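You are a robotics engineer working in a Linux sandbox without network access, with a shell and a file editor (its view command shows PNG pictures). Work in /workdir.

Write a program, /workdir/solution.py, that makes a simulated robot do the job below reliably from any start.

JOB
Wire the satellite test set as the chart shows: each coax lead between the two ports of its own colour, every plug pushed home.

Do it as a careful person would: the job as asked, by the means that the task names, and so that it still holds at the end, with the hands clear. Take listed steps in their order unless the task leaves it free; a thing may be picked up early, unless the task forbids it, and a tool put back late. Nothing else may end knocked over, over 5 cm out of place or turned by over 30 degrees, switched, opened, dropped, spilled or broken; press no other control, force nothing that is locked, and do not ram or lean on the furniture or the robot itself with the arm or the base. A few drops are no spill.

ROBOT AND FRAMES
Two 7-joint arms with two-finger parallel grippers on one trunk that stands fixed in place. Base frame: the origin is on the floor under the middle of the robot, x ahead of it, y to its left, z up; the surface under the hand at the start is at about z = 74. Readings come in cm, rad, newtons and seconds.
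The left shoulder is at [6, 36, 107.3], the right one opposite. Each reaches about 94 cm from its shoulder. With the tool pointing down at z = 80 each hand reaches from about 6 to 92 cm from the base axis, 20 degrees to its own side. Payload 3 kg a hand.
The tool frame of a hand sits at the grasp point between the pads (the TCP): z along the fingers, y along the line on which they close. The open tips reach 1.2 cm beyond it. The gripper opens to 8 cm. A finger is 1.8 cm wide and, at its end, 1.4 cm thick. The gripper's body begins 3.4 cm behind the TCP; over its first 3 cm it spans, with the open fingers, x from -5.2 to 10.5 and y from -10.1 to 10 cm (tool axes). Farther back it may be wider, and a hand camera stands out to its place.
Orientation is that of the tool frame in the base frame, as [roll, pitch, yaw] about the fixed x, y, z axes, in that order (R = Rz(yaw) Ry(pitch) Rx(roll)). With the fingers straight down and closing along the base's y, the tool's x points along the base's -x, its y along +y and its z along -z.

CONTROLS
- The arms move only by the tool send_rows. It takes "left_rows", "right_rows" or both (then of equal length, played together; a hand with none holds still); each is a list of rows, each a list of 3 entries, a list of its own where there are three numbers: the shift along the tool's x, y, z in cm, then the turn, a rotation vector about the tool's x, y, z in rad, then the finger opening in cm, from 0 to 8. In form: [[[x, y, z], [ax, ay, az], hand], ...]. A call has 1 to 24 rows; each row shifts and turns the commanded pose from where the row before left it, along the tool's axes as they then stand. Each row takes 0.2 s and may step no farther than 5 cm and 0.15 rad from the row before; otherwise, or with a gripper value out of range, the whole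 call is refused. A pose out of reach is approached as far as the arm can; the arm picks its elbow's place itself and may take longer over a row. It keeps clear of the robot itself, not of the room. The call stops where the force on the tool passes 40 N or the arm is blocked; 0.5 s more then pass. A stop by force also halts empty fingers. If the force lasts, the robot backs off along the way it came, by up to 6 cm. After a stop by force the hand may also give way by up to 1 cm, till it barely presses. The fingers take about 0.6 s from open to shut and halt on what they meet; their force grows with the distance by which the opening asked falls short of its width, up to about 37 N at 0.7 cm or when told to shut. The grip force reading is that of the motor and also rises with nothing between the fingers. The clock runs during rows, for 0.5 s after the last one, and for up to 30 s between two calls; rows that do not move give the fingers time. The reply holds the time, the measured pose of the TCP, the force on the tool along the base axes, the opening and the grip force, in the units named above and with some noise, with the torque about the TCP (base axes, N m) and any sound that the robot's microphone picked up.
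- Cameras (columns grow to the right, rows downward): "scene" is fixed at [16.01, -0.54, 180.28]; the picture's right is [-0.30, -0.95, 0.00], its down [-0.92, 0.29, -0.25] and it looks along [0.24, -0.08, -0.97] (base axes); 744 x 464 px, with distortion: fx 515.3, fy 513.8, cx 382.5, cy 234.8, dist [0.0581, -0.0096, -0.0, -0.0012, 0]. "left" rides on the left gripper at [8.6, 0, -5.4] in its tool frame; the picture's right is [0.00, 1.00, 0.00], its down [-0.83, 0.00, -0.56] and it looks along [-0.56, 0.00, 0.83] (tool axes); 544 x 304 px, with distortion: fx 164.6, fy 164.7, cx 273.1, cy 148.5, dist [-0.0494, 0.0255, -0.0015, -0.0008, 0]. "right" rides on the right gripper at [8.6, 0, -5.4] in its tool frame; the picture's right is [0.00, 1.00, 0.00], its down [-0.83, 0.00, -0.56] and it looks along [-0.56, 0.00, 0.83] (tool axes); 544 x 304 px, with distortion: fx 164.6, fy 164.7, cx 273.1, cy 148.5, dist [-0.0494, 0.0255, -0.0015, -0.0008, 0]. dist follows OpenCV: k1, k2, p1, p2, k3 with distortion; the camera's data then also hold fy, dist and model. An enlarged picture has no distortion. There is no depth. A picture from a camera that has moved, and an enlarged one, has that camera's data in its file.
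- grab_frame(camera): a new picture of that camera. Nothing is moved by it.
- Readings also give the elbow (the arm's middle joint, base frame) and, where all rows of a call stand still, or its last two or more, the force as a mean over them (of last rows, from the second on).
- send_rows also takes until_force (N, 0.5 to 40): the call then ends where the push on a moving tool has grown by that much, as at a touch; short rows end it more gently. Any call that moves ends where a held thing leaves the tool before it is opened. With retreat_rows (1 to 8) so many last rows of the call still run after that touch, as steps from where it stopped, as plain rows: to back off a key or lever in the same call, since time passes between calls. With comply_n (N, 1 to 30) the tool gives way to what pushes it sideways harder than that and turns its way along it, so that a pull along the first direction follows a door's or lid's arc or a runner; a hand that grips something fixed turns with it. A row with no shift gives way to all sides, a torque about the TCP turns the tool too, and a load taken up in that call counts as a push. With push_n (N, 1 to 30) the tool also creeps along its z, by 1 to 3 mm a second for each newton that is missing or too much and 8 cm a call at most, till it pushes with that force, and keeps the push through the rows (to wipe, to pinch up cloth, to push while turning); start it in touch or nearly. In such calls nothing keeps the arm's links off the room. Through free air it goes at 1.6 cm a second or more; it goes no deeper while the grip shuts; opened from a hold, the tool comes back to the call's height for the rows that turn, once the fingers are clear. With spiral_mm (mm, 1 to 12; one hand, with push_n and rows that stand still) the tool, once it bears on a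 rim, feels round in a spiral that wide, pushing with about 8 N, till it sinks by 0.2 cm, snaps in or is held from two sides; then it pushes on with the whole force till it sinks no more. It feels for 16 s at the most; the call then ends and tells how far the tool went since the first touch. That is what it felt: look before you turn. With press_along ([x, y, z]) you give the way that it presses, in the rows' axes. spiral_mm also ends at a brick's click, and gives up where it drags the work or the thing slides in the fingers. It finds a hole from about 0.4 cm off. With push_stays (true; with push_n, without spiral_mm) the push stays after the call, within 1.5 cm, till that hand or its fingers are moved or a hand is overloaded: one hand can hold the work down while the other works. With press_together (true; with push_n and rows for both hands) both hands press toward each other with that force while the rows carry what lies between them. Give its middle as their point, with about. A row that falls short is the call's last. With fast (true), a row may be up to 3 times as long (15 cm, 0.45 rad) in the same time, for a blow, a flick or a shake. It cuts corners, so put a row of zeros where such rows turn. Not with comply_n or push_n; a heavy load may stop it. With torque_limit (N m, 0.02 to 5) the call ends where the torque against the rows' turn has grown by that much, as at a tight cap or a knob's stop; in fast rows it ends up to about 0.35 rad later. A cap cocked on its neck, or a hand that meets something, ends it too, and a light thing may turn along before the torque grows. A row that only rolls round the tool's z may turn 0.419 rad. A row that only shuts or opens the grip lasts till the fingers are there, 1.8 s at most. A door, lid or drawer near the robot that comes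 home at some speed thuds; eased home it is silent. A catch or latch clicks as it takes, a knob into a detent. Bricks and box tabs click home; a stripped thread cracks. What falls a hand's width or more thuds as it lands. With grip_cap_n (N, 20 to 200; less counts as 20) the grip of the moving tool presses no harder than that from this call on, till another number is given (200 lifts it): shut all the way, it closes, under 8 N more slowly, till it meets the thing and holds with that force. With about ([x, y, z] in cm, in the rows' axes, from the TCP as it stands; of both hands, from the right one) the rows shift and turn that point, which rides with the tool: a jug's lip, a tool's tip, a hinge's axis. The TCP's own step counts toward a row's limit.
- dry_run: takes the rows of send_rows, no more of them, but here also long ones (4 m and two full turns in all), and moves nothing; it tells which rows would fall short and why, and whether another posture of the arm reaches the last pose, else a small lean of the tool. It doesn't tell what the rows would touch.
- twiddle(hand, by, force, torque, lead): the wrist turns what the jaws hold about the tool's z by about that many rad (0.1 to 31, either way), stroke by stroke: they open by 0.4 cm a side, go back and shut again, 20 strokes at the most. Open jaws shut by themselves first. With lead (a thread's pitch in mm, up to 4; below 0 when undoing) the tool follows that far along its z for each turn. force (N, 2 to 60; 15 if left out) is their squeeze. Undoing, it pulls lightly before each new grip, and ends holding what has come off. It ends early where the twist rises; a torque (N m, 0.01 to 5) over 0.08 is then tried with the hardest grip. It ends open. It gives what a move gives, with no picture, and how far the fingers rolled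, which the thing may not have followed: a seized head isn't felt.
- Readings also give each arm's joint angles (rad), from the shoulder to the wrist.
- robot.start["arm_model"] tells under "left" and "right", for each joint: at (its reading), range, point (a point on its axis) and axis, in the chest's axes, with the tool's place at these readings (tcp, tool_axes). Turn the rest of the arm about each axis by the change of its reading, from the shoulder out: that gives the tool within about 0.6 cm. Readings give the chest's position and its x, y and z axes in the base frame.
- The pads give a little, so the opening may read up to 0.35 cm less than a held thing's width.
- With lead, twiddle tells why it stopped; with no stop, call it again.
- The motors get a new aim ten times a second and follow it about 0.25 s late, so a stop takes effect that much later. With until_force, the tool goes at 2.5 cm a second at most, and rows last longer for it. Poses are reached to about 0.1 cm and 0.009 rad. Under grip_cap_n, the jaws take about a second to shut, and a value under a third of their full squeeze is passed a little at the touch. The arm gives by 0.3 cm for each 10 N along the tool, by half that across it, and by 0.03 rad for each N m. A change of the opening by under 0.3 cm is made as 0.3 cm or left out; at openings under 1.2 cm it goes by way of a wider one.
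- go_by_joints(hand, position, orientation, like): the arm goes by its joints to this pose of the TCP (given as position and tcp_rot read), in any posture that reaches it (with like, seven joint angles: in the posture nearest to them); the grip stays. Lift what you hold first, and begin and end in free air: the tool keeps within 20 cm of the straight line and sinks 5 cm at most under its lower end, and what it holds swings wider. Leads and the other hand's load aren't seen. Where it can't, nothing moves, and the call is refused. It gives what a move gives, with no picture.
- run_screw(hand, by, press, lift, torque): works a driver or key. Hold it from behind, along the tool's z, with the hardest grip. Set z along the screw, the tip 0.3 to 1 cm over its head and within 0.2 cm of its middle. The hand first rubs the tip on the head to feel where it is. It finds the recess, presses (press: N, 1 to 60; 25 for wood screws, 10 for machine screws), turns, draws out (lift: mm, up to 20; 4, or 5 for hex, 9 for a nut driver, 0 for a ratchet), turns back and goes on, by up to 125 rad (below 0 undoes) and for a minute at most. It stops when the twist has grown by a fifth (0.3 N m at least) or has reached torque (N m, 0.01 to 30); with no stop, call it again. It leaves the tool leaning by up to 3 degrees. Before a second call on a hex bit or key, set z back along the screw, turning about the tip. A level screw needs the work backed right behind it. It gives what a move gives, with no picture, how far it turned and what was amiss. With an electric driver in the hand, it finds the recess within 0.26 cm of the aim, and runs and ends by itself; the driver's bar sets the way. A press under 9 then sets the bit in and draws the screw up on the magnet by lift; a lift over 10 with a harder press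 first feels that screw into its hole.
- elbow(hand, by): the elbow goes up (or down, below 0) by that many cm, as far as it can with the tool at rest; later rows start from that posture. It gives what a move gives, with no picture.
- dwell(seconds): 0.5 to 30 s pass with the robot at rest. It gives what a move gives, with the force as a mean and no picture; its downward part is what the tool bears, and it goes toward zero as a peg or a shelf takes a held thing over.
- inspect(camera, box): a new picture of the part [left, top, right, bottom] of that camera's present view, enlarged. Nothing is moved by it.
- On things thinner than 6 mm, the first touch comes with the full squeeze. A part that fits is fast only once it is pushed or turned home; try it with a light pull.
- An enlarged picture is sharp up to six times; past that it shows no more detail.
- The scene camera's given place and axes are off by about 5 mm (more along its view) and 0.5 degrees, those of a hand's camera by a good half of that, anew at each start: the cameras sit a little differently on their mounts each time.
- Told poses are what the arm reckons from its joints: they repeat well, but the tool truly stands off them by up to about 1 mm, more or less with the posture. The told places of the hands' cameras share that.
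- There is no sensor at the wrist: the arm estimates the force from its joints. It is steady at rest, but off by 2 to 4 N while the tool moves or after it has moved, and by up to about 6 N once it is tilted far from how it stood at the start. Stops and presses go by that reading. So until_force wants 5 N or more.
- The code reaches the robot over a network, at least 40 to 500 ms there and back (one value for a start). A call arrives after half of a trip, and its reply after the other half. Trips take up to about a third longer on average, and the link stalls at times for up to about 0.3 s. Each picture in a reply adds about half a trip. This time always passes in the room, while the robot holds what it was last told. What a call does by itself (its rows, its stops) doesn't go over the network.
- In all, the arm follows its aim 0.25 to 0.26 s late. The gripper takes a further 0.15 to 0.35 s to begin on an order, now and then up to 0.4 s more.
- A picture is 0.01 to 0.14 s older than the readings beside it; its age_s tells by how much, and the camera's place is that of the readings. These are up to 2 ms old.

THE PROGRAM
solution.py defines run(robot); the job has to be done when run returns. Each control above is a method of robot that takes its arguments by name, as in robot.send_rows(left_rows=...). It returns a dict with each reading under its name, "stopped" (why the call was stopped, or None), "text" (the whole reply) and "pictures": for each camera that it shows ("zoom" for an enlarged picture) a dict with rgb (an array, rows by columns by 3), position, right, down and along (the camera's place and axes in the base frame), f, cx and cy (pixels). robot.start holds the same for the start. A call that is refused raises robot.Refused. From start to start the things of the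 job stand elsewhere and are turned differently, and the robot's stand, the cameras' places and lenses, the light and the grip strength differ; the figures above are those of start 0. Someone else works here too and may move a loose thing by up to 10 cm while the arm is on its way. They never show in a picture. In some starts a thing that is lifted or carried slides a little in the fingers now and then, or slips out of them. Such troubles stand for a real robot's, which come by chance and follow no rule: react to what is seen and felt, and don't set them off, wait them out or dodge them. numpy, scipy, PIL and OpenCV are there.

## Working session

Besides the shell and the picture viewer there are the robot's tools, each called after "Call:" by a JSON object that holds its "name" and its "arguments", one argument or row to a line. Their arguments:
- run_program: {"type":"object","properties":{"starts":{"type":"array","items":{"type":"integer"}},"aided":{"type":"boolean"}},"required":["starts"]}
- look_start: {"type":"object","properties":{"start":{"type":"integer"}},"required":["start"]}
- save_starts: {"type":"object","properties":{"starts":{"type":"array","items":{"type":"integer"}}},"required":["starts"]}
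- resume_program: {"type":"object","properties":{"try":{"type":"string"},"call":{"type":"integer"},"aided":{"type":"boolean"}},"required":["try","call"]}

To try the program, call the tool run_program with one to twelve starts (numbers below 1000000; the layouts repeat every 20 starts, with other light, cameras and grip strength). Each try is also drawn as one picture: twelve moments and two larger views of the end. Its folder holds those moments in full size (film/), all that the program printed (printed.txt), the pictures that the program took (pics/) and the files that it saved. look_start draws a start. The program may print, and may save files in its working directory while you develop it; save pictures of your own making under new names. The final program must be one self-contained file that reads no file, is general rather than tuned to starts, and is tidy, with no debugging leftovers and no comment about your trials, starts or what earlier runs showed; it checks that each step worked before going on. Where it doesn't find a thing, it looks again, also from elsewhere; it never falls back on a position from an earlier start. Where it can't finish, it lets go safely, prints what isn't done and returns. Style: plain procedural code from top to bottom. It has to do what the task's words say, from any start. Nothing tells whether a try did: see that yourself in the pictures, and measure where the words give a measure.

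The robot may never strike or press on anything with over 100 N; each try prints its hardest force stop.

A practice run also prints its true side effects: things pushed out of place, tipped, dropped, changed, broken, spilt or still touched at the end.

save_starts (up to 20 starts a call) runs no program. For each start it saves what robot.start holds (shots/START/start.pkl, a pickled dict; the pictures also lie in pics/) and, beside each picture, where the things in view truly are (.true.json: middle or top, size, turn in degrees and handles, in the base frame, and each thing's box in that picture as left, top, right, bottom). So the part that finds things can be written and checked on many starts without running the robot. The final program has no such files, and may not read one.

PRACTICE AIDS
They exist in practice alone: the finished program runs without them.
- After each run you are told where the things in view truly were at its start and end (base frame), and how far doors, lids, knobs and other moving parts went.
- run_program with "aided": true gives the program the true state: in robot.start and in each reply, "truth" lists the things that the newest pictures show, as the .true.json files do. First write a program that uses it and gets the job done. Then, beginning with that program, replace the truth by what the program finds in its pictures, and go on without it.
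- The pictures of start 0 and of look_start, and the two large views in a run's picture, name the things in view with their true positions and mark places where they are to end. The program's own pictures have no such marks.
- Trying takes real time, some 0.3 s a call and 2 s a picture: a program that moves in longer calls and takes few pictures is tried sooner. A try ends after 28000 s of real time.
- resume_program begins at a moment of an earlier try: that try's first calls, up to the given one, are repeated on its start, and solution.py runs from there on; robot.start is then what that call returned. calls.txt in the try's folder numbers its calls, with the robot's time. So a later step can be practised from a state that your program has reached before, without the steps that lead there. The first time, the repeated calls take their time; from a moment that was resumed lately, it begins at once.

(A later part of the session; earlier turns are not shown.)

```bash
cd /workdir && cat mk.sh && wc -l src/*.py && cat src/a_head.py
```

```text
#!/bin/bash
cd /workdir; cat src/a_head.py src/b_vision.py src/c_arm.py src/d_task.py src/z_debug.py $@ > solution.py; python -c "import solution"
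   83 src/a_head.py
  254 src/b_vision.py
  267 src/c_arm.py
  400 src/d_task.py
   89 src/z_debug.py
 1093 total
"""Wires the satellite test set: each coax lead between the two ports of its own colour.

One hand picks a plug off the table and lifts it till the lead hangs free, the other hand takes the
hanging plug, and then each hand measures its plug and its port and pushes the plug home.
Lengths are in cm; angles are in degrees where they are written as numbers.
"""
import cv2
import numpy as np
from scipy.optimize import linear_sum_assignment
from scipy.spatial.transform import Rotation

HANDS = ('left', 'right')
OTHER = {'left': 'right', 'right': 'left'}
UP = np.array([0.0, 0.0, 1.0])
TABLE = 74.0

# The test set in the board's own frame: boxes as (lower corner, upper corner), and the ports of each device.
BOARD_BOXES = [((-13.3, -18.8, 70), (13.3, 18.8, 75.2)), ((-4.6, 9.0, 70), (10.7, 15.6, 80.2)),
               ((-10.9, 9.3, 70), (-4.6, 15.3, 81.3)), ((1.9, -15.3, 70), (10.9, 0.5, 77.7)),
               ((-10.9, -13.7, 70), (-4.0, 0.7, 78.1))]
CONVERTER_PORTS = [(x, 11.25, 80.2) for x in (-2.33, 1.27, 4.87, 8.47)]
SWITCH_PORTS = [(7.8, y, 77.7) for y in (-2.15, -5.75, -9.35, -12.95)]
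METER_PORT, OUT_PORT = (-8.0, -1.55, 78.1), (3.8, -12.95, 77.7)
PORTS = np.array(CONVERTER_PORTS + SWITCH_PORTS + [METER_PORT, OUT_PORT])
RING_RADIUS, HOLE_RADIUS = 1.26, 0.516
WALL_FROM_BOARD = 59.0

# The chart in its own frame, from the middle of its foot: its lean, and how far up its face each colour is drawn.
CHART_LEAN = 28.0
CHART_ROWS = {'yellow': 7.9, 'red': 12.1, 'green': 16.3, 'black': 20.5}

# A plug, measured from its shoulder (where the metal barrel leaves the body) toward its tip.
BARREL, BODY, BOOT = 1.1, 2.43, 1.14
FLAT = 0.693

state = {}


def unit(v):
    return v / np.linalg.norm(v, axis=-1, keepdims=True)


def dot(a, b):
    return (a * b).sum(-1)


def heading(azimuth):
    a = np.radians(azimuth)
    return np.stack([np.cos(a), np.sin(a), np.zeros_like(a)], -1)


def azimuth_of(v):
    return np.degrees(np.arctan2(v[1], v[0]))


def placed(points, place):
    """Base-frame places of points of a thing that stands at (x, y, yaw); place may be a batch."""
    place = np.asarray(place, float)[..., None, :]
    c, s = np.cos(np.radians(place[..., 2])), np.sin(np.radians(place[..., 2]))
    x, y, z = np.moveaxis(np.asarray(points, float), -1, 0)
    return np.stack([place[..., 0] + c * x - s * y, place[..., 1] + s * x + c * y, z + 0 * c], -1)


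def grid(*axes):
    return np.stack(np.meshgrid(*axes, indexing='ij'), -1).reshape(-1, len(axes))


def maximise(score, start, spread, rounds=10, count=150):
    """Cross-entropy search for the best-scoring parameters near start; returns them and their score."""
    rng = np.random.default_rng(0)
    best, spread = np.array(start, float), np.array(spread, float)
    mean, shape, best_score = best, np.eye(len(best)), -np.inf
    for _ in range(rounds):
        steps = rng.standard_normal((count, len(best))) @ shape.T
        tries = np.vstack([mean + steps * spread, best])
        scores = score(tries)
        best, best_score = tries[scores.argmax()], scores.max()
        elite = steps[np.argsort(-scores[:-1])[:count // 7]]
        mean = mean + elite.mean(0) * spread
        shape = np.linalg.cholesky(0.8 * elite.T @ elite / len(elite) + 0.2 * shape @ shape.T)
    return best, best_score
```

```bash
cd /workdir && cat src/b_vision.py
```

```text
# ---------------------------------------------------------------- reading pictures

def project(shot, points):
    d = points - shot['position']
    depth = np.maximum(d @ shot['along'], 0.5)
    x, y = d @ shot['right'] / depth, d @ shot['down'] / depth
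    if shot.get('dist') is not None:
        k1, k2, p1, p2, k3 = shot['dist']
        r2 = np.minimum(x * x + y * y, 5.0)
        gain = 1 + r2 * (k1 + r2 * (k2 + r2 * k3))
        x, y = x * gain + 2 * p1 * x * y + p2 * (r2 + 2 * x * x), y * gain + 2 * p2 * x * y + p1 * (r2 + 2 * y * y)
    return np.stack([shot['cx'] + shot['f'] * x, shot['cy'] + shot.get('fy', shot['f']) * y], -1)


def sample(image, pixels):
    """Values of the image at an (n, m, 2) array of pixels."""
    pixels = pixels.astype(np.float32)
    return np.concatenate([cv2.remap(image, pixels[i:i + 30000], None, cv2.INTER_LINEAR, borderMode=cv2.BORDER_REPLICATE)
                           for i in range(0, len(pixels), 30000)])


def layer(shot, name, blur):
    """The blurred picture as it is ('rgb'), or as one value that is about 1 higher on a thing of that colour."""
    if (name, blur) not in shot:
        image = cv2.GaussianBlur(shot['rgb'].astype(np.float32), (0, 0), blur)
        r, g, b = cv2.split(np.log(image + 14))
        high, low = np.maximum(np.maximum(r, g), b), np.minimum(np.minimum(r, g), b)
        shot[name, blur] = {'rgb': image, 'dark': -high / 0.6,
                            'red': (r - np.maximum(g, b)) / 0.6,
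                            'green': (g - np.maximum(r, b)) / 0.35,
                            'yellow': (np.minimum(r, g) - b - 0.7 * np.abs(r - g)) / 0.5,
                            'black': (-high - 0.9 * (high - low)) / 0.7,
                            'white': low / 0.3}[name]
    return shot[name, blur]


def pixels_per_cm(shot, point):
    return shot['f'] / max((point - shot['position']) @ shot['along'], 1.0)


def step_across(shot, name, points, outward, blur):
    """Inner minus outer value of a layer across model edges, given as points with outward directions."""
    at = project(shot, points)
    gap = 1.2 * blur * unit(project(shot, points + 0.02 * outward) - at + 1e-9)
    image = layer(shot, name, blur)
    return sample(image, at - gap) - sample(image, at + gap)


def ring_points(radius, count):
    return radius * heading(np.arange(count) * 360 / count)


def disc_contrast(shot, name, centres, inner, outer):
    """How far a layer is higher at the inner offsets around each of the centres than at the outer ones."""
    image = layer(shot, name, 0.7)
    flat = centres.reshape(-1, 1, 3)
    inside = sample(image, project(shot, flat + inner)).mean(1, keepdims=True)
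    return np.clip(inside - sample(image, project(shot, flat + outer)), -1, 1).mean(1).reshape(centres.shape[:-1])


def locate_board(shots):
    """The board's (x, y, yaw) and its score, from the dark holes of its ten ports."""
    xs, ys = np.arange(20, 90, 0.25), np.arange(-50, 60, 0.25)
    maps = {}
    for z in set(PORTS[:, 2]):
        spots = grid(xs, ys, [z]).reshape(len(xs), len(ys), 3)
        holes = sum(disc_contrast(shot, 'dark', spots, np.zeros((1, 3)), ring_points(0.85, 6)) for shot in shots)
        maps[z] = cv2.GaussianBlur(holes / len(shots), (0, 0), 1.0)

    def score(places):
        at = (placed(PORTS, places)[..., 1::-1] - [ys[0], xs[0]]) / 0.25
        return sum(sample(maps[z], at[:, PORTS[:, 2] == z]).sum(1) for z in maps) / len(PORTS)

    places = grid(np.arange(36, 72, 0.4), np.arange(-30, 36, 0.4), np.arange(-20, 21, 2.0))
    return maximise(score, places[score(places).argmax()], [0.2, 0.2, 1.0])


def pair_ports(shots, board):
    """For each colour, the port that the left hand serves and the one that the right hand serves."""
    ports = placed(PORTS, board)
    colours = list(CHART_ROWS)
    match = np.array([sum(disc_contrast(shot, colour, ports, ring_points(0.88, 8), ring_points(1.6, 8)) for shot in shots)
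                      for colour in colours])
    converter = linear_sum_assignment(match[:, :4], maximize=True)[1]
    switch = linear_sum_assignment(match[:, 4:8], maximize=True)[1]
    pairs = {colours[i]: {'left': ports[converter[i]], 'right': ports[4 + switch[i]]} for i in np.argsort(switch)}
    pairs['white'] = {'left': ports[8], 'right': ports[9]}
    return pairs


def locate_chart(shots, board):
    """The (x, y, yaw) of the chart's foot and its score, from the coloured discs drawn on it and from its rim."""
    slope = np.array([np.sin(np.radians(CHART_LEAN)), 0, np.cos(np.radians(CHART_LEAN))])
    around = np.array([(0, 0), (-2, 0), (2, 0), (0, 2.1)])

    def score(places):
        total = 0
        for colour, height in CHART_ROWS.items():
            marks = [TABLE * UP + (height + up) * slope + [0, side * (5.05 + out), 0] for side in (-1, 1) for up, out in around]
            points = placed(marks, places)
            for shot in shots:
                values = sample(layer(shot, colour, 1.5), project(shot, points)).reshape(-1, 2, 4)
                total = total + np.clip(values[..., :1] - values[..., 1:], -1, 1).mean((1, 2))
        return total / len(CHART_ROWS) / len(shots)

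    rim = [TABLE * UP + [0, y, 0] for y in np.linspace(-20, 20, 21)]
    rim += [TABLE * UP + up * slope + [0, y, 0] for y in (-21, 21) for up in np.linspace(1, 15, 6)]
    outward = np.array([-slope] * 21 + [[0, -1, 0]] * 6 + [[0, 1, 0]] * 6)

    def score_with_rim(places):
        steps = [step_across(shot, 'white', placed(rim, places), outward, 2.0) for shot in shots]
        return score(places) + np.clip(steps, -0.5, 0.5).mean((0, 2))

    places = grid(board[0] + np.arange(12, 36, 1.0), board[1] + np.arange(-26, 27, 1.0), np.arange(-30, 31, 6.0))
    places = places[score(places).argmax()] + grid(np.arange(-1.5, 1.6, 0.3), np.arange(-1, 1.1, 0.5), np.arange(-16, 17, 1.0))
    return maximise(score_with_rim, places[score_with_rim(places).argmax()], [0.2, 0.3, 1.0], 5)


def locate_port(shot, guess):
    """The middle of the port near guess, from the edges of its hole and of its ring, and the score of the fit."""
    rays = ring_points(1.0, 36)
    view = unit(guess - shot['position'])
    across = unit(np.cross(view, UP))
    axes = np.array([across, np.cross(view, across), view])

    def score(shifts, blur):
        centres = (guess + shifts @ axes)[:, None]
        hole = step_across(shot, 'dark', centres + HOLE_RADIUS * rays, rays, blur)
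        ring = step_across(shot, 'dark', centres + RING_RADIUS * rays - 0.05 * UP, rays, blur)
        return 0.6 * (hole / (abs(hole) + 0.5)).mean(1) + 0.4 * (ring / (abs(ring) + 0.5)).mean(1)

    shifts = grid(np.arange(-1, 1.01, 0.05), np.arange(-1, 1.01, 0.05), [-0.5, 0, 0.5])
    best = shifts[score(shifts, 3.0).argmax()]
    for blur, spread in ((2.0, [0.03, 0.03, 0.3]), (1.0, [0.01, 0.01, 0.1])):
        best, quality = maximise(lambda s: score(s, blur), best, spread)
    return guess + best @ axes, quality


def plug_edges(held):
    """Edge points of a plug, one a row: the place along its axis, the angle round it (0 faces the viewer), the radius,
    the shape there (0 round, 1 on a face of the body, 2 on a ridge), the outward direction (along the axis and
    sideways), and whether the lead's colour ends there. A held plug has its sides partly hidden by the fingers."""
    rows = [(-s, 86, FLAT, 2, 0, 1, 1) for s in np.linspace(0.12, 0.85 if held else BODY - 0.25, 6)]
    rows += [(-s, 22, FLAT, 2, 0, 1, 0) for s in np.linspace(0.15, BODY - 0.25, 4)]
    rows += [(-BODY - BOOT * t, 88, 0.43 - 0.135 * t, 0, 0, 1, 1) for t in (0.2, 0.45, 0.7, 0.9)]
    rows += [(-BODY - BOOT - s, 90, 0.2, 0, 0, 1, 1) for s in ((0.3,) if held else (0.3, 0.7, 1.1, 1.5))]
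    rows += [(s, 87, 0.445, 0, 0, 1, 0) for s in (0.15, 0.35, 0.55, 0.8)]
    rows += [(BARREL, angle, 0.34, 0, 1, 0, 0) for angle in (10, 35)]
    rows += [(0, angle, FLAT, 1, 1, 0, 1) for angle in (6, 18, 30, 48, 60)]
    rows += [(-BODY, angle, 0.63, 1, -1, 0, angle > 40) for angle in (15, 50, 62)]
    rows += [(-BODY - BOOT, angle, 0.295, 0, -1, 0, 0) for angle in (12, 35, 55)]
    rows = np.array(rows, float)
    return np.vstack([rows, rows * [1, -1, 1, 1, 1, -1, 1]])


def plug_points(shot, edges, shoulders, axes, rolls):
    """Where these edge points lie, and their outward directions, for each of the poses."""
    side = unit(np.cross(axes, shoulders - shot['position']))
    basis = np.stack([axes, side, np.cross(axes, side)], 1)
    along, angle, radius, shape = edges[:, :4].T
    off_ridge = (angle - rolls[:, None]) % 45 - 22.5
    angle = np.radians(angle - off_ridge * (shape == 2))
    radius = radius / np.cos(np.radians((22.5 - abs(off_ridge) * (shape == 1)) * (shape > 0)))
    places = np.stack([along + 0 * angle, radius * np.sin(angle), radius * np.cos(angle)], -1)
    return shoulders[:, None] + places @ basis, edges[:, 4:6] @ basis[:, :2]


def tint_score(shot, colour, shoulders, axes, blur, held=False):
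    """For each pose, how well the lead's colour ends at the plug's outline."""
    edges = plug_edges(held)
    step = step_across(shot, colour, *plug_points(shot, edges[edges[:, 6] > 0], shoulders, axes, np.zeros(len(axes))), blur)
    return (step / (abs(step) + 0.4)).mean(1)


def edge_score(shot, shoulders, axes, rolls, blur, held=False):
    """For each pose, how well the picture's edges lie on those of the plug."""
    step = step_across(shot, 'rgb', *plug_points(shot, plug_edges(held), shoulders, axes, rolls), blur)
    return np.log1p(np.linalg.norm(step, axis=-1) / 15).mean(1) / 2.5


def refine_plug(shot, colour, shoulder, axis, normal, spread, held=False):
    """Fits a plug's pose to the picture; returns its shoulder, its axis (toward the tip) and the score.
    spread tells how far it may lie off: along, sideways, along normal, and turned sideways and toward normal."""
    side = unit(np.cross(normal, axis))
    basis = np.array([axis, side, np.cross(axis, side)])
    spread = np.array(spread, float) * [1, 1, 1, np.pi / 180, np.pi / 180]
    scale = pixels_per_cm(shot, shoulder)

    def poses(x):
        axes = unit(axis + x[:, 3:5] @ basis[1:])
        return shoulder + x[:, :3] @ basis + 1.5 * (axes - axis), axes

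    def score(x, blur, tint):
        fit = edge_score(shot, *poses(x), x[:, 5], blur, held)
        if tint:
            fit += tint * tint_score(shot, colour, *poses(x), blur, held)
        return fit - 0.001 * ((x[:, :5] / np.maximum(spread, 1e-9)) ** 2).sum(1)

    best = np.zeros(6)
    for blur_cm, share, tint in ((0.1, 1.0, 0.6), (0.04, 0.4, 0.2), (0.02, 0.15, 0)):
        blur = max(0.7, round(blur_cm * scale, 1))
        best, sharpness = maximise(lambda x: score(x, blur, tint), best, share * np.r_[spread, 20])
    shoulders, axes = poses(best[None])
    tint = tint_score(shot, colour, shoulders, axes, max(0.7, round(0.04 * scale, 1)), held)[0]
    return shoulders[0], axes[0], (sharpness + tint) / 2


def spot_plugs(shot, colour, middles, axes, count):
    """The few best rough matches, as (shoulder, axis), among plugs whose body has one of these middles and axes."""
    blur = max(0.7, round(0.13 * pixels_per_cm(shot, middles.mean(0)), 1))
    view = unit(middles.mean(0) - shot['position'])
    across = unit(np.cross(view, shot['down']))
    circle = ring_points(1.0, 6)[:, :2] @ np.array([across, np.cross(view, across)])
    stands_out = disc_contrast(shot, colour, middles, 0.35 * circle, 1.6 * circle)
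    middles = middles[np.argsort(-stands_out)[:20000 // len(axes)]]
    middles, axes = np.repeat(middles, len(axes), 0), np.tile(axes, (len(middles), 1))
    scores = tint_score(shot, colour, middles + BODY / 2 * axes, axes, blur)
    found = []
    for _ in range(count):
        i = scores.argmax()
        found.append((middles[i] + BODY / 2 * axes[i], axes[i]))
        scores[np.linalg.norm(np.cross(middles - middles[i], view), axis=1) < 1.2] = -1
    return found


def lying_plugs(shot, colour, centre, reach, height=TABLE, count=4):
    """Plugs lying flat at this height within reach (x, y) of centre, best first, as (shoulder, axis, score)."""
    steps = [np.arange(c - r, c + r, 0.25) for c, r in zip(centre, reach)]
    spots = spot_plugs(shot, colour, grid(*steps, [height + FLAT]), heading(np.arange(0, 360, 12.0)), count)
    fits = [refine_plug(shot, colour, shoulder, axis, UP, [0.2, 0.12, 0, 6, 0]) for shoulder, axis in spots]
    return sorted(fits, key=lambda fit: -fit[2])


def camera_offset(shot, hand):
    """How far the hand's camera sits off its given place (tool axes), from the outline of the finger pads."""
    rows = [(0.9, y, 0.94, 0, 0, 1) for y in np.linspace(0.2, 0.75, 5)]
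    rows += [(-0.6, y, -0.6, -1, 0, 0) for y in np.linspace(0.2, 0.7, 5)]
    rows += [(0.9, 0.91, z, 0, 1, 0) for z in np.linspace(-0.4, 0.8, 5)]
    rows += [(x, 0.91, -0.6, 0, 1, 0) for x in (-0.3, 0.15, 0.6)]
    rows += [(-0.9, 0.1, z, 0, -1, 0) for z in np.linspace(-0.2, 1.0, 6)]
    rows = np.array(rows) + [-0.05, opening(hand) / 2, 0.07, 0, 0, 0]
    rows = np.vstack([rows, rows * [1, -1, 1, 1, -1, 1]])
    p, R = pose(hand)

    def score(offsets, blur):
        step = step_across(shot, 'dark', p + (rows[:, :3] - offsets[:, None]) @ R.T, rows[:, 3:] @ R.T, blur)
        return (step / (abs(step) + 1)).mean(1)

    best = np.zeros(3)
    for blur, spread in ((1.5, 0.3), (0.7, 0.06)):
        best, quality = maximise(lambda x: score(x, blur), best, [spread] * 3)
    return best if quality > 0.3 else np.zeros(3)
```

```bash
cd /workdir && cat src/c_arm.py
```

```text
# ---------------------------------------------------------------- the arms and the room they have

SHOULDER = np.array([6.0, -36.0, 107.3])
UPPER_ARM, ELBOW_OFFSET, FOREARM, WRIST_OFFSET, TOOL_LENGTH = 31.6, 8.25, 38.4, 8.8, 20.7
JOINT_RANGE = np.array([[-2.86, 2.86], [-1.72, 1.72], [-2.86, 2.86], [0.11, 3.03], [-2.86, 2.86], [-0.57, 3.12], [-3.64, 2.07]])
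LINK_RADII = np.array([7.5, 7.5, 7.5, 7.5, 7.0, 7.0, 6.5, 6.0, 6.0, 6.0, 6.0, 5.5])

# The gripper in its tool frame: corners of the palm, of the block on its back and of the camera; and balls round them.
HAND_POINTS = np.vstack([grid([-2, 2], np.linspace(-10.1, 10.1, 11), [-3.45, -9.5]), grid([-5.2], [-1.6, 1.6], [-4.5, -8.1]),
                         [(x, y, z) for x, z in ((9.1, -4.8), (9.85, -5.8), (10.6, -6.8), (8.8, -8.1), (7.2, -6.1), (5, -9))
                          for y in (-1.25, 1.25)]])
HAND_BALLS = np.array([(0, y, -6.3) for y in (-7.5, -3.7, 0, 3.7, 7.5)] + [(8.9, 0, -6.4), (0, 0, -0.8)])
BALL_RADII = np.r_[LINK_RADII, [3.8] * 5, 2.3, 3.0]


def pose(hand):
    readings = state['readings']
    return np.array(readings[hand + '_position'], float), Rotation.from_euler('xyz', readings[hand + '_tcp_rot']).as_matrix()


def joints(hand):
    return np.array(state['readings'][hand + '_joint angles'], float)


def opening(hand):
    return state['readings'][hand + '_gripper_width']


def leaning(azimuth, tilt):
    """The tool's axes with its camera side toward azimuth and the hand leant that way by tilt from upright."""
    h, c, s = heading(azimuth), np.cos(np.radians(tilt)), np.sin(np.radians(tilt))
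    x, z = c * h - s * UP, -c * UP - s * h
    return np.column_stack([x, np.cross(z, x), z])


def turn_onto(a, b):
    """The smallest rotation that takes direction a to direction b."""
    return Rotation.align_vectors([b], [a])[0].as_matrix()


def turned(a, b, angle):
    c, s = np.cos(angle)[..., None], np.sin(angle)[..., None]
    return c * a + s * b, c * b - s * a


def mirror(hand):
    return np.array([1.0, -1.0 if hand == 'left' else 1.0, 1.0])


def chain(hand, q):
    """For rows of joint angles: the tool's places and axes, and the middles of the balls that cover the arm."""
    q = np.atleast_2d(q)
    ex, ey, ez = [np.tile(e, (len(q), 1)) for e in np.eye(3)]
    n1, a2 = turned(ex, ey, q[:, 0])
    a3, n2 = turned(ez, n1, q[:, 1])
    n3, a4 = turned(n2, a2, q[:, 2])
    a5, n5 = turned(a3, n3, q[:, 3])
    m5, a6 = turned(n5, a4, q[:, 4])
    z, x6 = turned(a5, m5, q[:, 5])
    x, y = turned(x6, a6, q[:, 6])
    top = SHOULDER + UPPER_ARM * a3
    elbow = top + ELBOW_OFFSET * n3
    root = elbow - ELBOW_OFFSET * n5
    wrist = root + FOREARM * a5
    flange = wrist - WRIST_OFFSET * x6
    m = mirror(hand)
    p, R = (flange + TOOL_LENGTH * z) * m, np.stack([x * m, y * m * m[1], z * m], -1)
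    links = np.stack([top, (top + SHOULDER) / 2, elbow + 4 * a4, elbow - 4 * a4, root, root + 12 * a5, root + 24 * a5 + 3 * a6,
                      wrist - 8 * a5 + 6 * a6, wrist + 7.5 * a6, wrist, flange - 2 * z, flange + 6 * z], 1) * m
    return p, R, np.concatenate([links, p[:, None] + HAND_BALLS @ R.transpose(0, 2, 1)], 1)


def postures(hand, p, R):
    """Joint angles, sampled over the last joint's range, that put the tool at this pose."""
    m = mirror(hand)
    x, y, z = R[:, 0] * m, R[:, 1] * m * m[1], R[:, 2] * m
    q7 = np.linspace(*JOINT_RANGE[6], 240)
    x6, a6 = turned(x, y, -q7)
    span = p * m - TOOL_LENGTH * z + WRIST_OFFSET * x6 - SHOULDER
    l1, l2 = np.hypot(UPPER_ARM, ELBOW_OFFSET), np.hypot(FOREARM, ELBOW_OFFSET)
    found = []
    with np.errstate(invalid='ignore', divide='ignore'):
        q4 = (np.arctan(ELBOW_OFFSET / UPPER_ARM) + np.arctan(ELBOW_OFFSET / FOREARM)
              + np.arccos((dot(span, span) - l1 ** 2 - l2 ** 2) / (2 * l1 * l2)))
        along = UPPER_ARM * np.cos(q4) + ELBOW_OFFSET * np.sin(q4) + FOREARM
        across = ELBOW_OFFSET * np.cos(q4) - UPPER_ARM * np.sin(q4) - ELBOW_OFFSET
        dz, dx = span @ z, dot(span, x6)
        for flip in (1, -1):
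            q6 = (np.arctan2(-dx, dz) + flip * np.arccos(along / np.hypot(dx, dz)) + 1) % (2 * np.pi) - 1
            a5, m5 = turned(z, x6, -q6)
            n5 = (span - along[:, None] * a5) / across[:, None]
            a4 = np.cross(a5, n5)
            a3, n3 = turned(a5, n5, -q4)
            q5 = np.arctan2(dot(m5, a4), dot(m5, n5))
            for lean in (1, -1):
                q1 = np.arctan2(lean * a3[:, 1], lean * a3[:, 0])
                a2 = np.column_stack([-np.sin(q1), np.cos(q1), 0 * q1])
                q3 = np.arctan2(dot(a2, n3), dot(a2, a4))
                found.append(np.column_stack([q1, lean * np.arccos(a3[:, 2]), q3, q4, q5, q6, q7]))
        q = np.vstack(found)
        return q[((q > JOINT_RANGE[:, 0]) & (q < JOINT_RANGE[:, 1])).all(1)]


def local(points, place):
    """Base-frame points in the frame of a thing that stands at (x, y, yaw)."""
    return (points - [place[0], place[1], 0]) @ np.column_stack([heading(place[2]), heading(place[2] + 90), UP])


def box_distance(points, low, high):
    beyond = np.maximum(low - points, points - high)
    return np.linalg.norm(np.maximum(beyond, 0), axis=-1) + np.minimum(beyond.max(-1), 0)


def clearance(points):
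    """The distance of each point from the test set, the plugs in it, the chart and the side wall."""
    on_board, on_chart = local(points, state['board']), local(points, state['chart'])
    lean = np.radians(CHART_LEAN)
    off_face = (on_chart[..., 2] - TABLE) * np.sin(lean) - on_chart[..., 0] * np.cos(lean)
    gaps = [box_distance(on_board, np.array(low), np.array(high)) for low, high in BOARD_BOXES]
    gaps += [box_distance(points, port - 0.7, port + [0.7, 0.7, 3.6]) for port in state['home'].values()]
    gaps.append(np.maximum(off_face, box_distance(on_chart, np.array([0, -21, 0]), np.array([19.3, 21, 100.5]))) - 0.5)
    gaps.append(WALL_FROM_BOARD - on_board[..., 1])
    return np.min(gaps, 0)


def shortfall(gaps, wanted):
    """A cost that starts where the least of the gaps falls under what is wanted and turns steep at a touch."""
    least = gaps.reshape(len(gaps), -1).min(1)
    return np.maximum(0, 1 - least / wanted) ** 2 * 2 + np.maximum(0, -least) * 30


def crowding(hand, q, with_other=True):
    """The cost of how near each posture brings the arm to things, to the trunk and to the other arm."""
    p, R, balls = chain(hand, q)
    links = balls[:, :len(LINK_RADII)]
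    cost = shortfall(clearance(p[:, None] + HAND_POINTS @ R.transpose(0, 2, 1)), 2.0)
    cost += shortfall(np.minimum(clearance(links), links[..., 2] - TABLE) - LINK_RADII, 4.0)
    cost += shortfall(box_distance(balls[:, 5:], np.array([-30, -45, 0]), np.array([15, 45, 118])) - BALL_RADII[5:], 3.0)
    if with_other:
        others = chain(OTHER[hand], joints(OTHER[hand]))[2][0]
        gaps = np.linalg.norm(balls[:, :, None] - others, axis=-1) - BALL_RADII[:, None] - BALL_RADII
        cost += shortfall(gaps - 1.0, 4.0)
    return cost


def strain(q):
    """The cost of each posture for being near the joints' ends, twisted or stretched."""
    room = np.minimum(q - JOINT_RANGE[:, 0], JOINT_RANGE[:, 1] - q)
    return (12 * (np.maximum(0, 0.4 - room) ** 2).sum(1) + 0.1 * (q[:, 2] ** 2 + q[:, 4] ** 2)
            + 5 * np.maximum(0, 0.8 - q[:, 3]) ** 2)


def best_posture(hand, p, R, near=None, with_other=False):
    """The easiest posture for this pose, if wanted close to another one, and its cost."""
    q = postures(hand, p, R)
    if not len(q):
        return None, np.inf
    cost = strain(q) + crowding(hand, q, with_other) + (0 if near is None else 0.2 * ((q - near) ** 2).sum(1))
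    return q[cost.argmin()], cost.min()


# ---------------------------------------------------------------- moving and looking

class Setback(Exception):
    """A step did not work out; the job goes on from what the hands then hold."""


class BadGrip(Setback):
    def __init__(self, hand):
        super().__init__(f'the plug in the {hand} hand could not be pushed home')
        self.hand = hand


def take_readings(reply):
    state['readings'].update(reply)
    return reply


def move(robot, hand, p=None, R=None, width=None, step=4.5, **limits):
    """Moves the tool along a straight line; what is not given stays as it is."""
    p0, R0 = pose(hand)
    p, R = p0 if p is None else p, R0 if R is None else R
    if width is not None:
        state['width'][hand] = width
    turn = Rotation.from_matrix(R0.T @ R).as_rotvec()
    count = int(np.ceil(max(np.linalg.norm(p - p0) / step, np.linalg.norm(turn) / 0.14, 1)))
    rows = [[((p - p0) @ R0 @ Rotation.from_rotvec(turn * i / count).as_matrix() / count).tolist(),
             (turn / count).tolist(), state['width'][hand]] for i in range(count)]
    for i in range(0, count, 24):
        reply = take_readings(robot.send_rows(**{hand + '_rows': rows[i:i + 24]}, **limits))
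        if reply['stopped']:
            break
    return reply


def reach(robot, hand, p=None, R=None, width=None, step=4.5):
    """A straight move through free air that has to arrive."""
    reply = move(robot, hand, p, R, width, step)
    if p is not None and np.linalg.norm(pose(hand)[0] - p) > 0.6:
        raise Setback(f"the {hand} hand was held up ({reply['stopped']})")


def travel(robot, hand, p, R, near=None):
    """Takes the tool to a pose by its joints, in a posture that is easy there and has a clear way."""
    start, q = joints(hand), postures(hand, p, R)
    if not len(q):
        raise Setback(f'the {hand} hand cannot reach {p.round(1)}')
    cost = strain(q) + crowding(hand, q) + 0.1 * ((q - start) ** 2).sum(1)
    cost += 0 if near is None else 0.4 * ((q - near) ** 2).sum(1)
    order = np.argsort(cost)[:90:2]
    q, cost = q[order], cost[order]
    way = (start + np.linspace(0.08, 0.92, 12)[:, None, None] * (q - start)).reshape(-1, 7)
    places = chain(hand, way)[0]
    risk = crowding(hand, way) + shortfall(np.minimum(clearance(places), places[:, 2] - TABLE), 4.0)
    if all(state['grip'].values()):
        risk += shortfall(LEAD_SPAN - np.linalg.norm(places - pose(OTHER[hand])[0], axis=1), 0.5)
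    cost += risk.reshape(12, -1).max(0)
    for i in np.argsort(cost)[:12:4]:
        if cost[i] > 40:
            break
        try:
            take_readings(robot.go_by_joints(hand=hand, position=p.tolist(), like=q[i].tolist(),
                                             orientation=Rotation.from_matrix(R).as_euler('xyz').tolist()))
        except robot.Refused:
            continue
        if np.linalg.norm(pose(hand)[0] - p) < 0.6:
            return
        break
    raise Setback(f'the {hand} hand has no clear way to {p.round(1)}')


def as_shot(hand, picture):
    """A picture of a hand's camera with its data as arrays and its place corrected."""
    shot = {key: np.array(value) if isinstance(value, (list, tuple)) else value for key, value in picture.items()}
    shot['position'] = shot['position'] + pose(hand)[1] @ state['offset'][hand]
    return shot


def camera_now(hand):
    p, R = pose(hand)
    mount = state['mount'][hand]
    return dict(mount, position=p + R @ mount['position'], **{key: R @ mount[key] for key in ('right', 'down', 'along')})


def look(robot, hand):
    return as_shot(hand, robot.grab_frame(camera=hand)['pictures'][hand])


def look_closely(robot, hand, middle, radius):
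    """An enlarged picture that covers a ball of this radius."""
    camera = camera_now(hand)
    height, width = camera['rgb'].shape[:2]
    pixels = project(camera, middle + radius * np.vstack([np.eye(3), -np.eye(3)]) @ [camera[k] for k in ('right', 'down', 'along')])
    size = np.array([width, height]) * np.clip((np.ptp(pixels, axis=0) / [width, height]).max(), 1 / 6, 1)
    low = np.clip((pixels.min(0) + pixels.max(0) - size) / 2, 0, [width, height] - size)
    return as_shot(hand, robot.inspect(camera=hand, box=[int(v) for v in (*low, *(low + size))])['pictures']['zoom'])


def calibrate(robot):
    for hand in HANDS:
        state['offset'][hand] = np.zeros(3)
        state['offset'][hand] = camera_offset(as_shot(hand, robot.start['pictures'][hand]), hand)
        shot, (p, R) = as_shot(hand, robot.start['pictures'][hand]), pose(hand)
        state['mount'][hand] = dict(shot, position=(shot['position'] - p) @ R,
                                    **{key: shot[key] @ R for key in ('right', 'down', 'along')})
```

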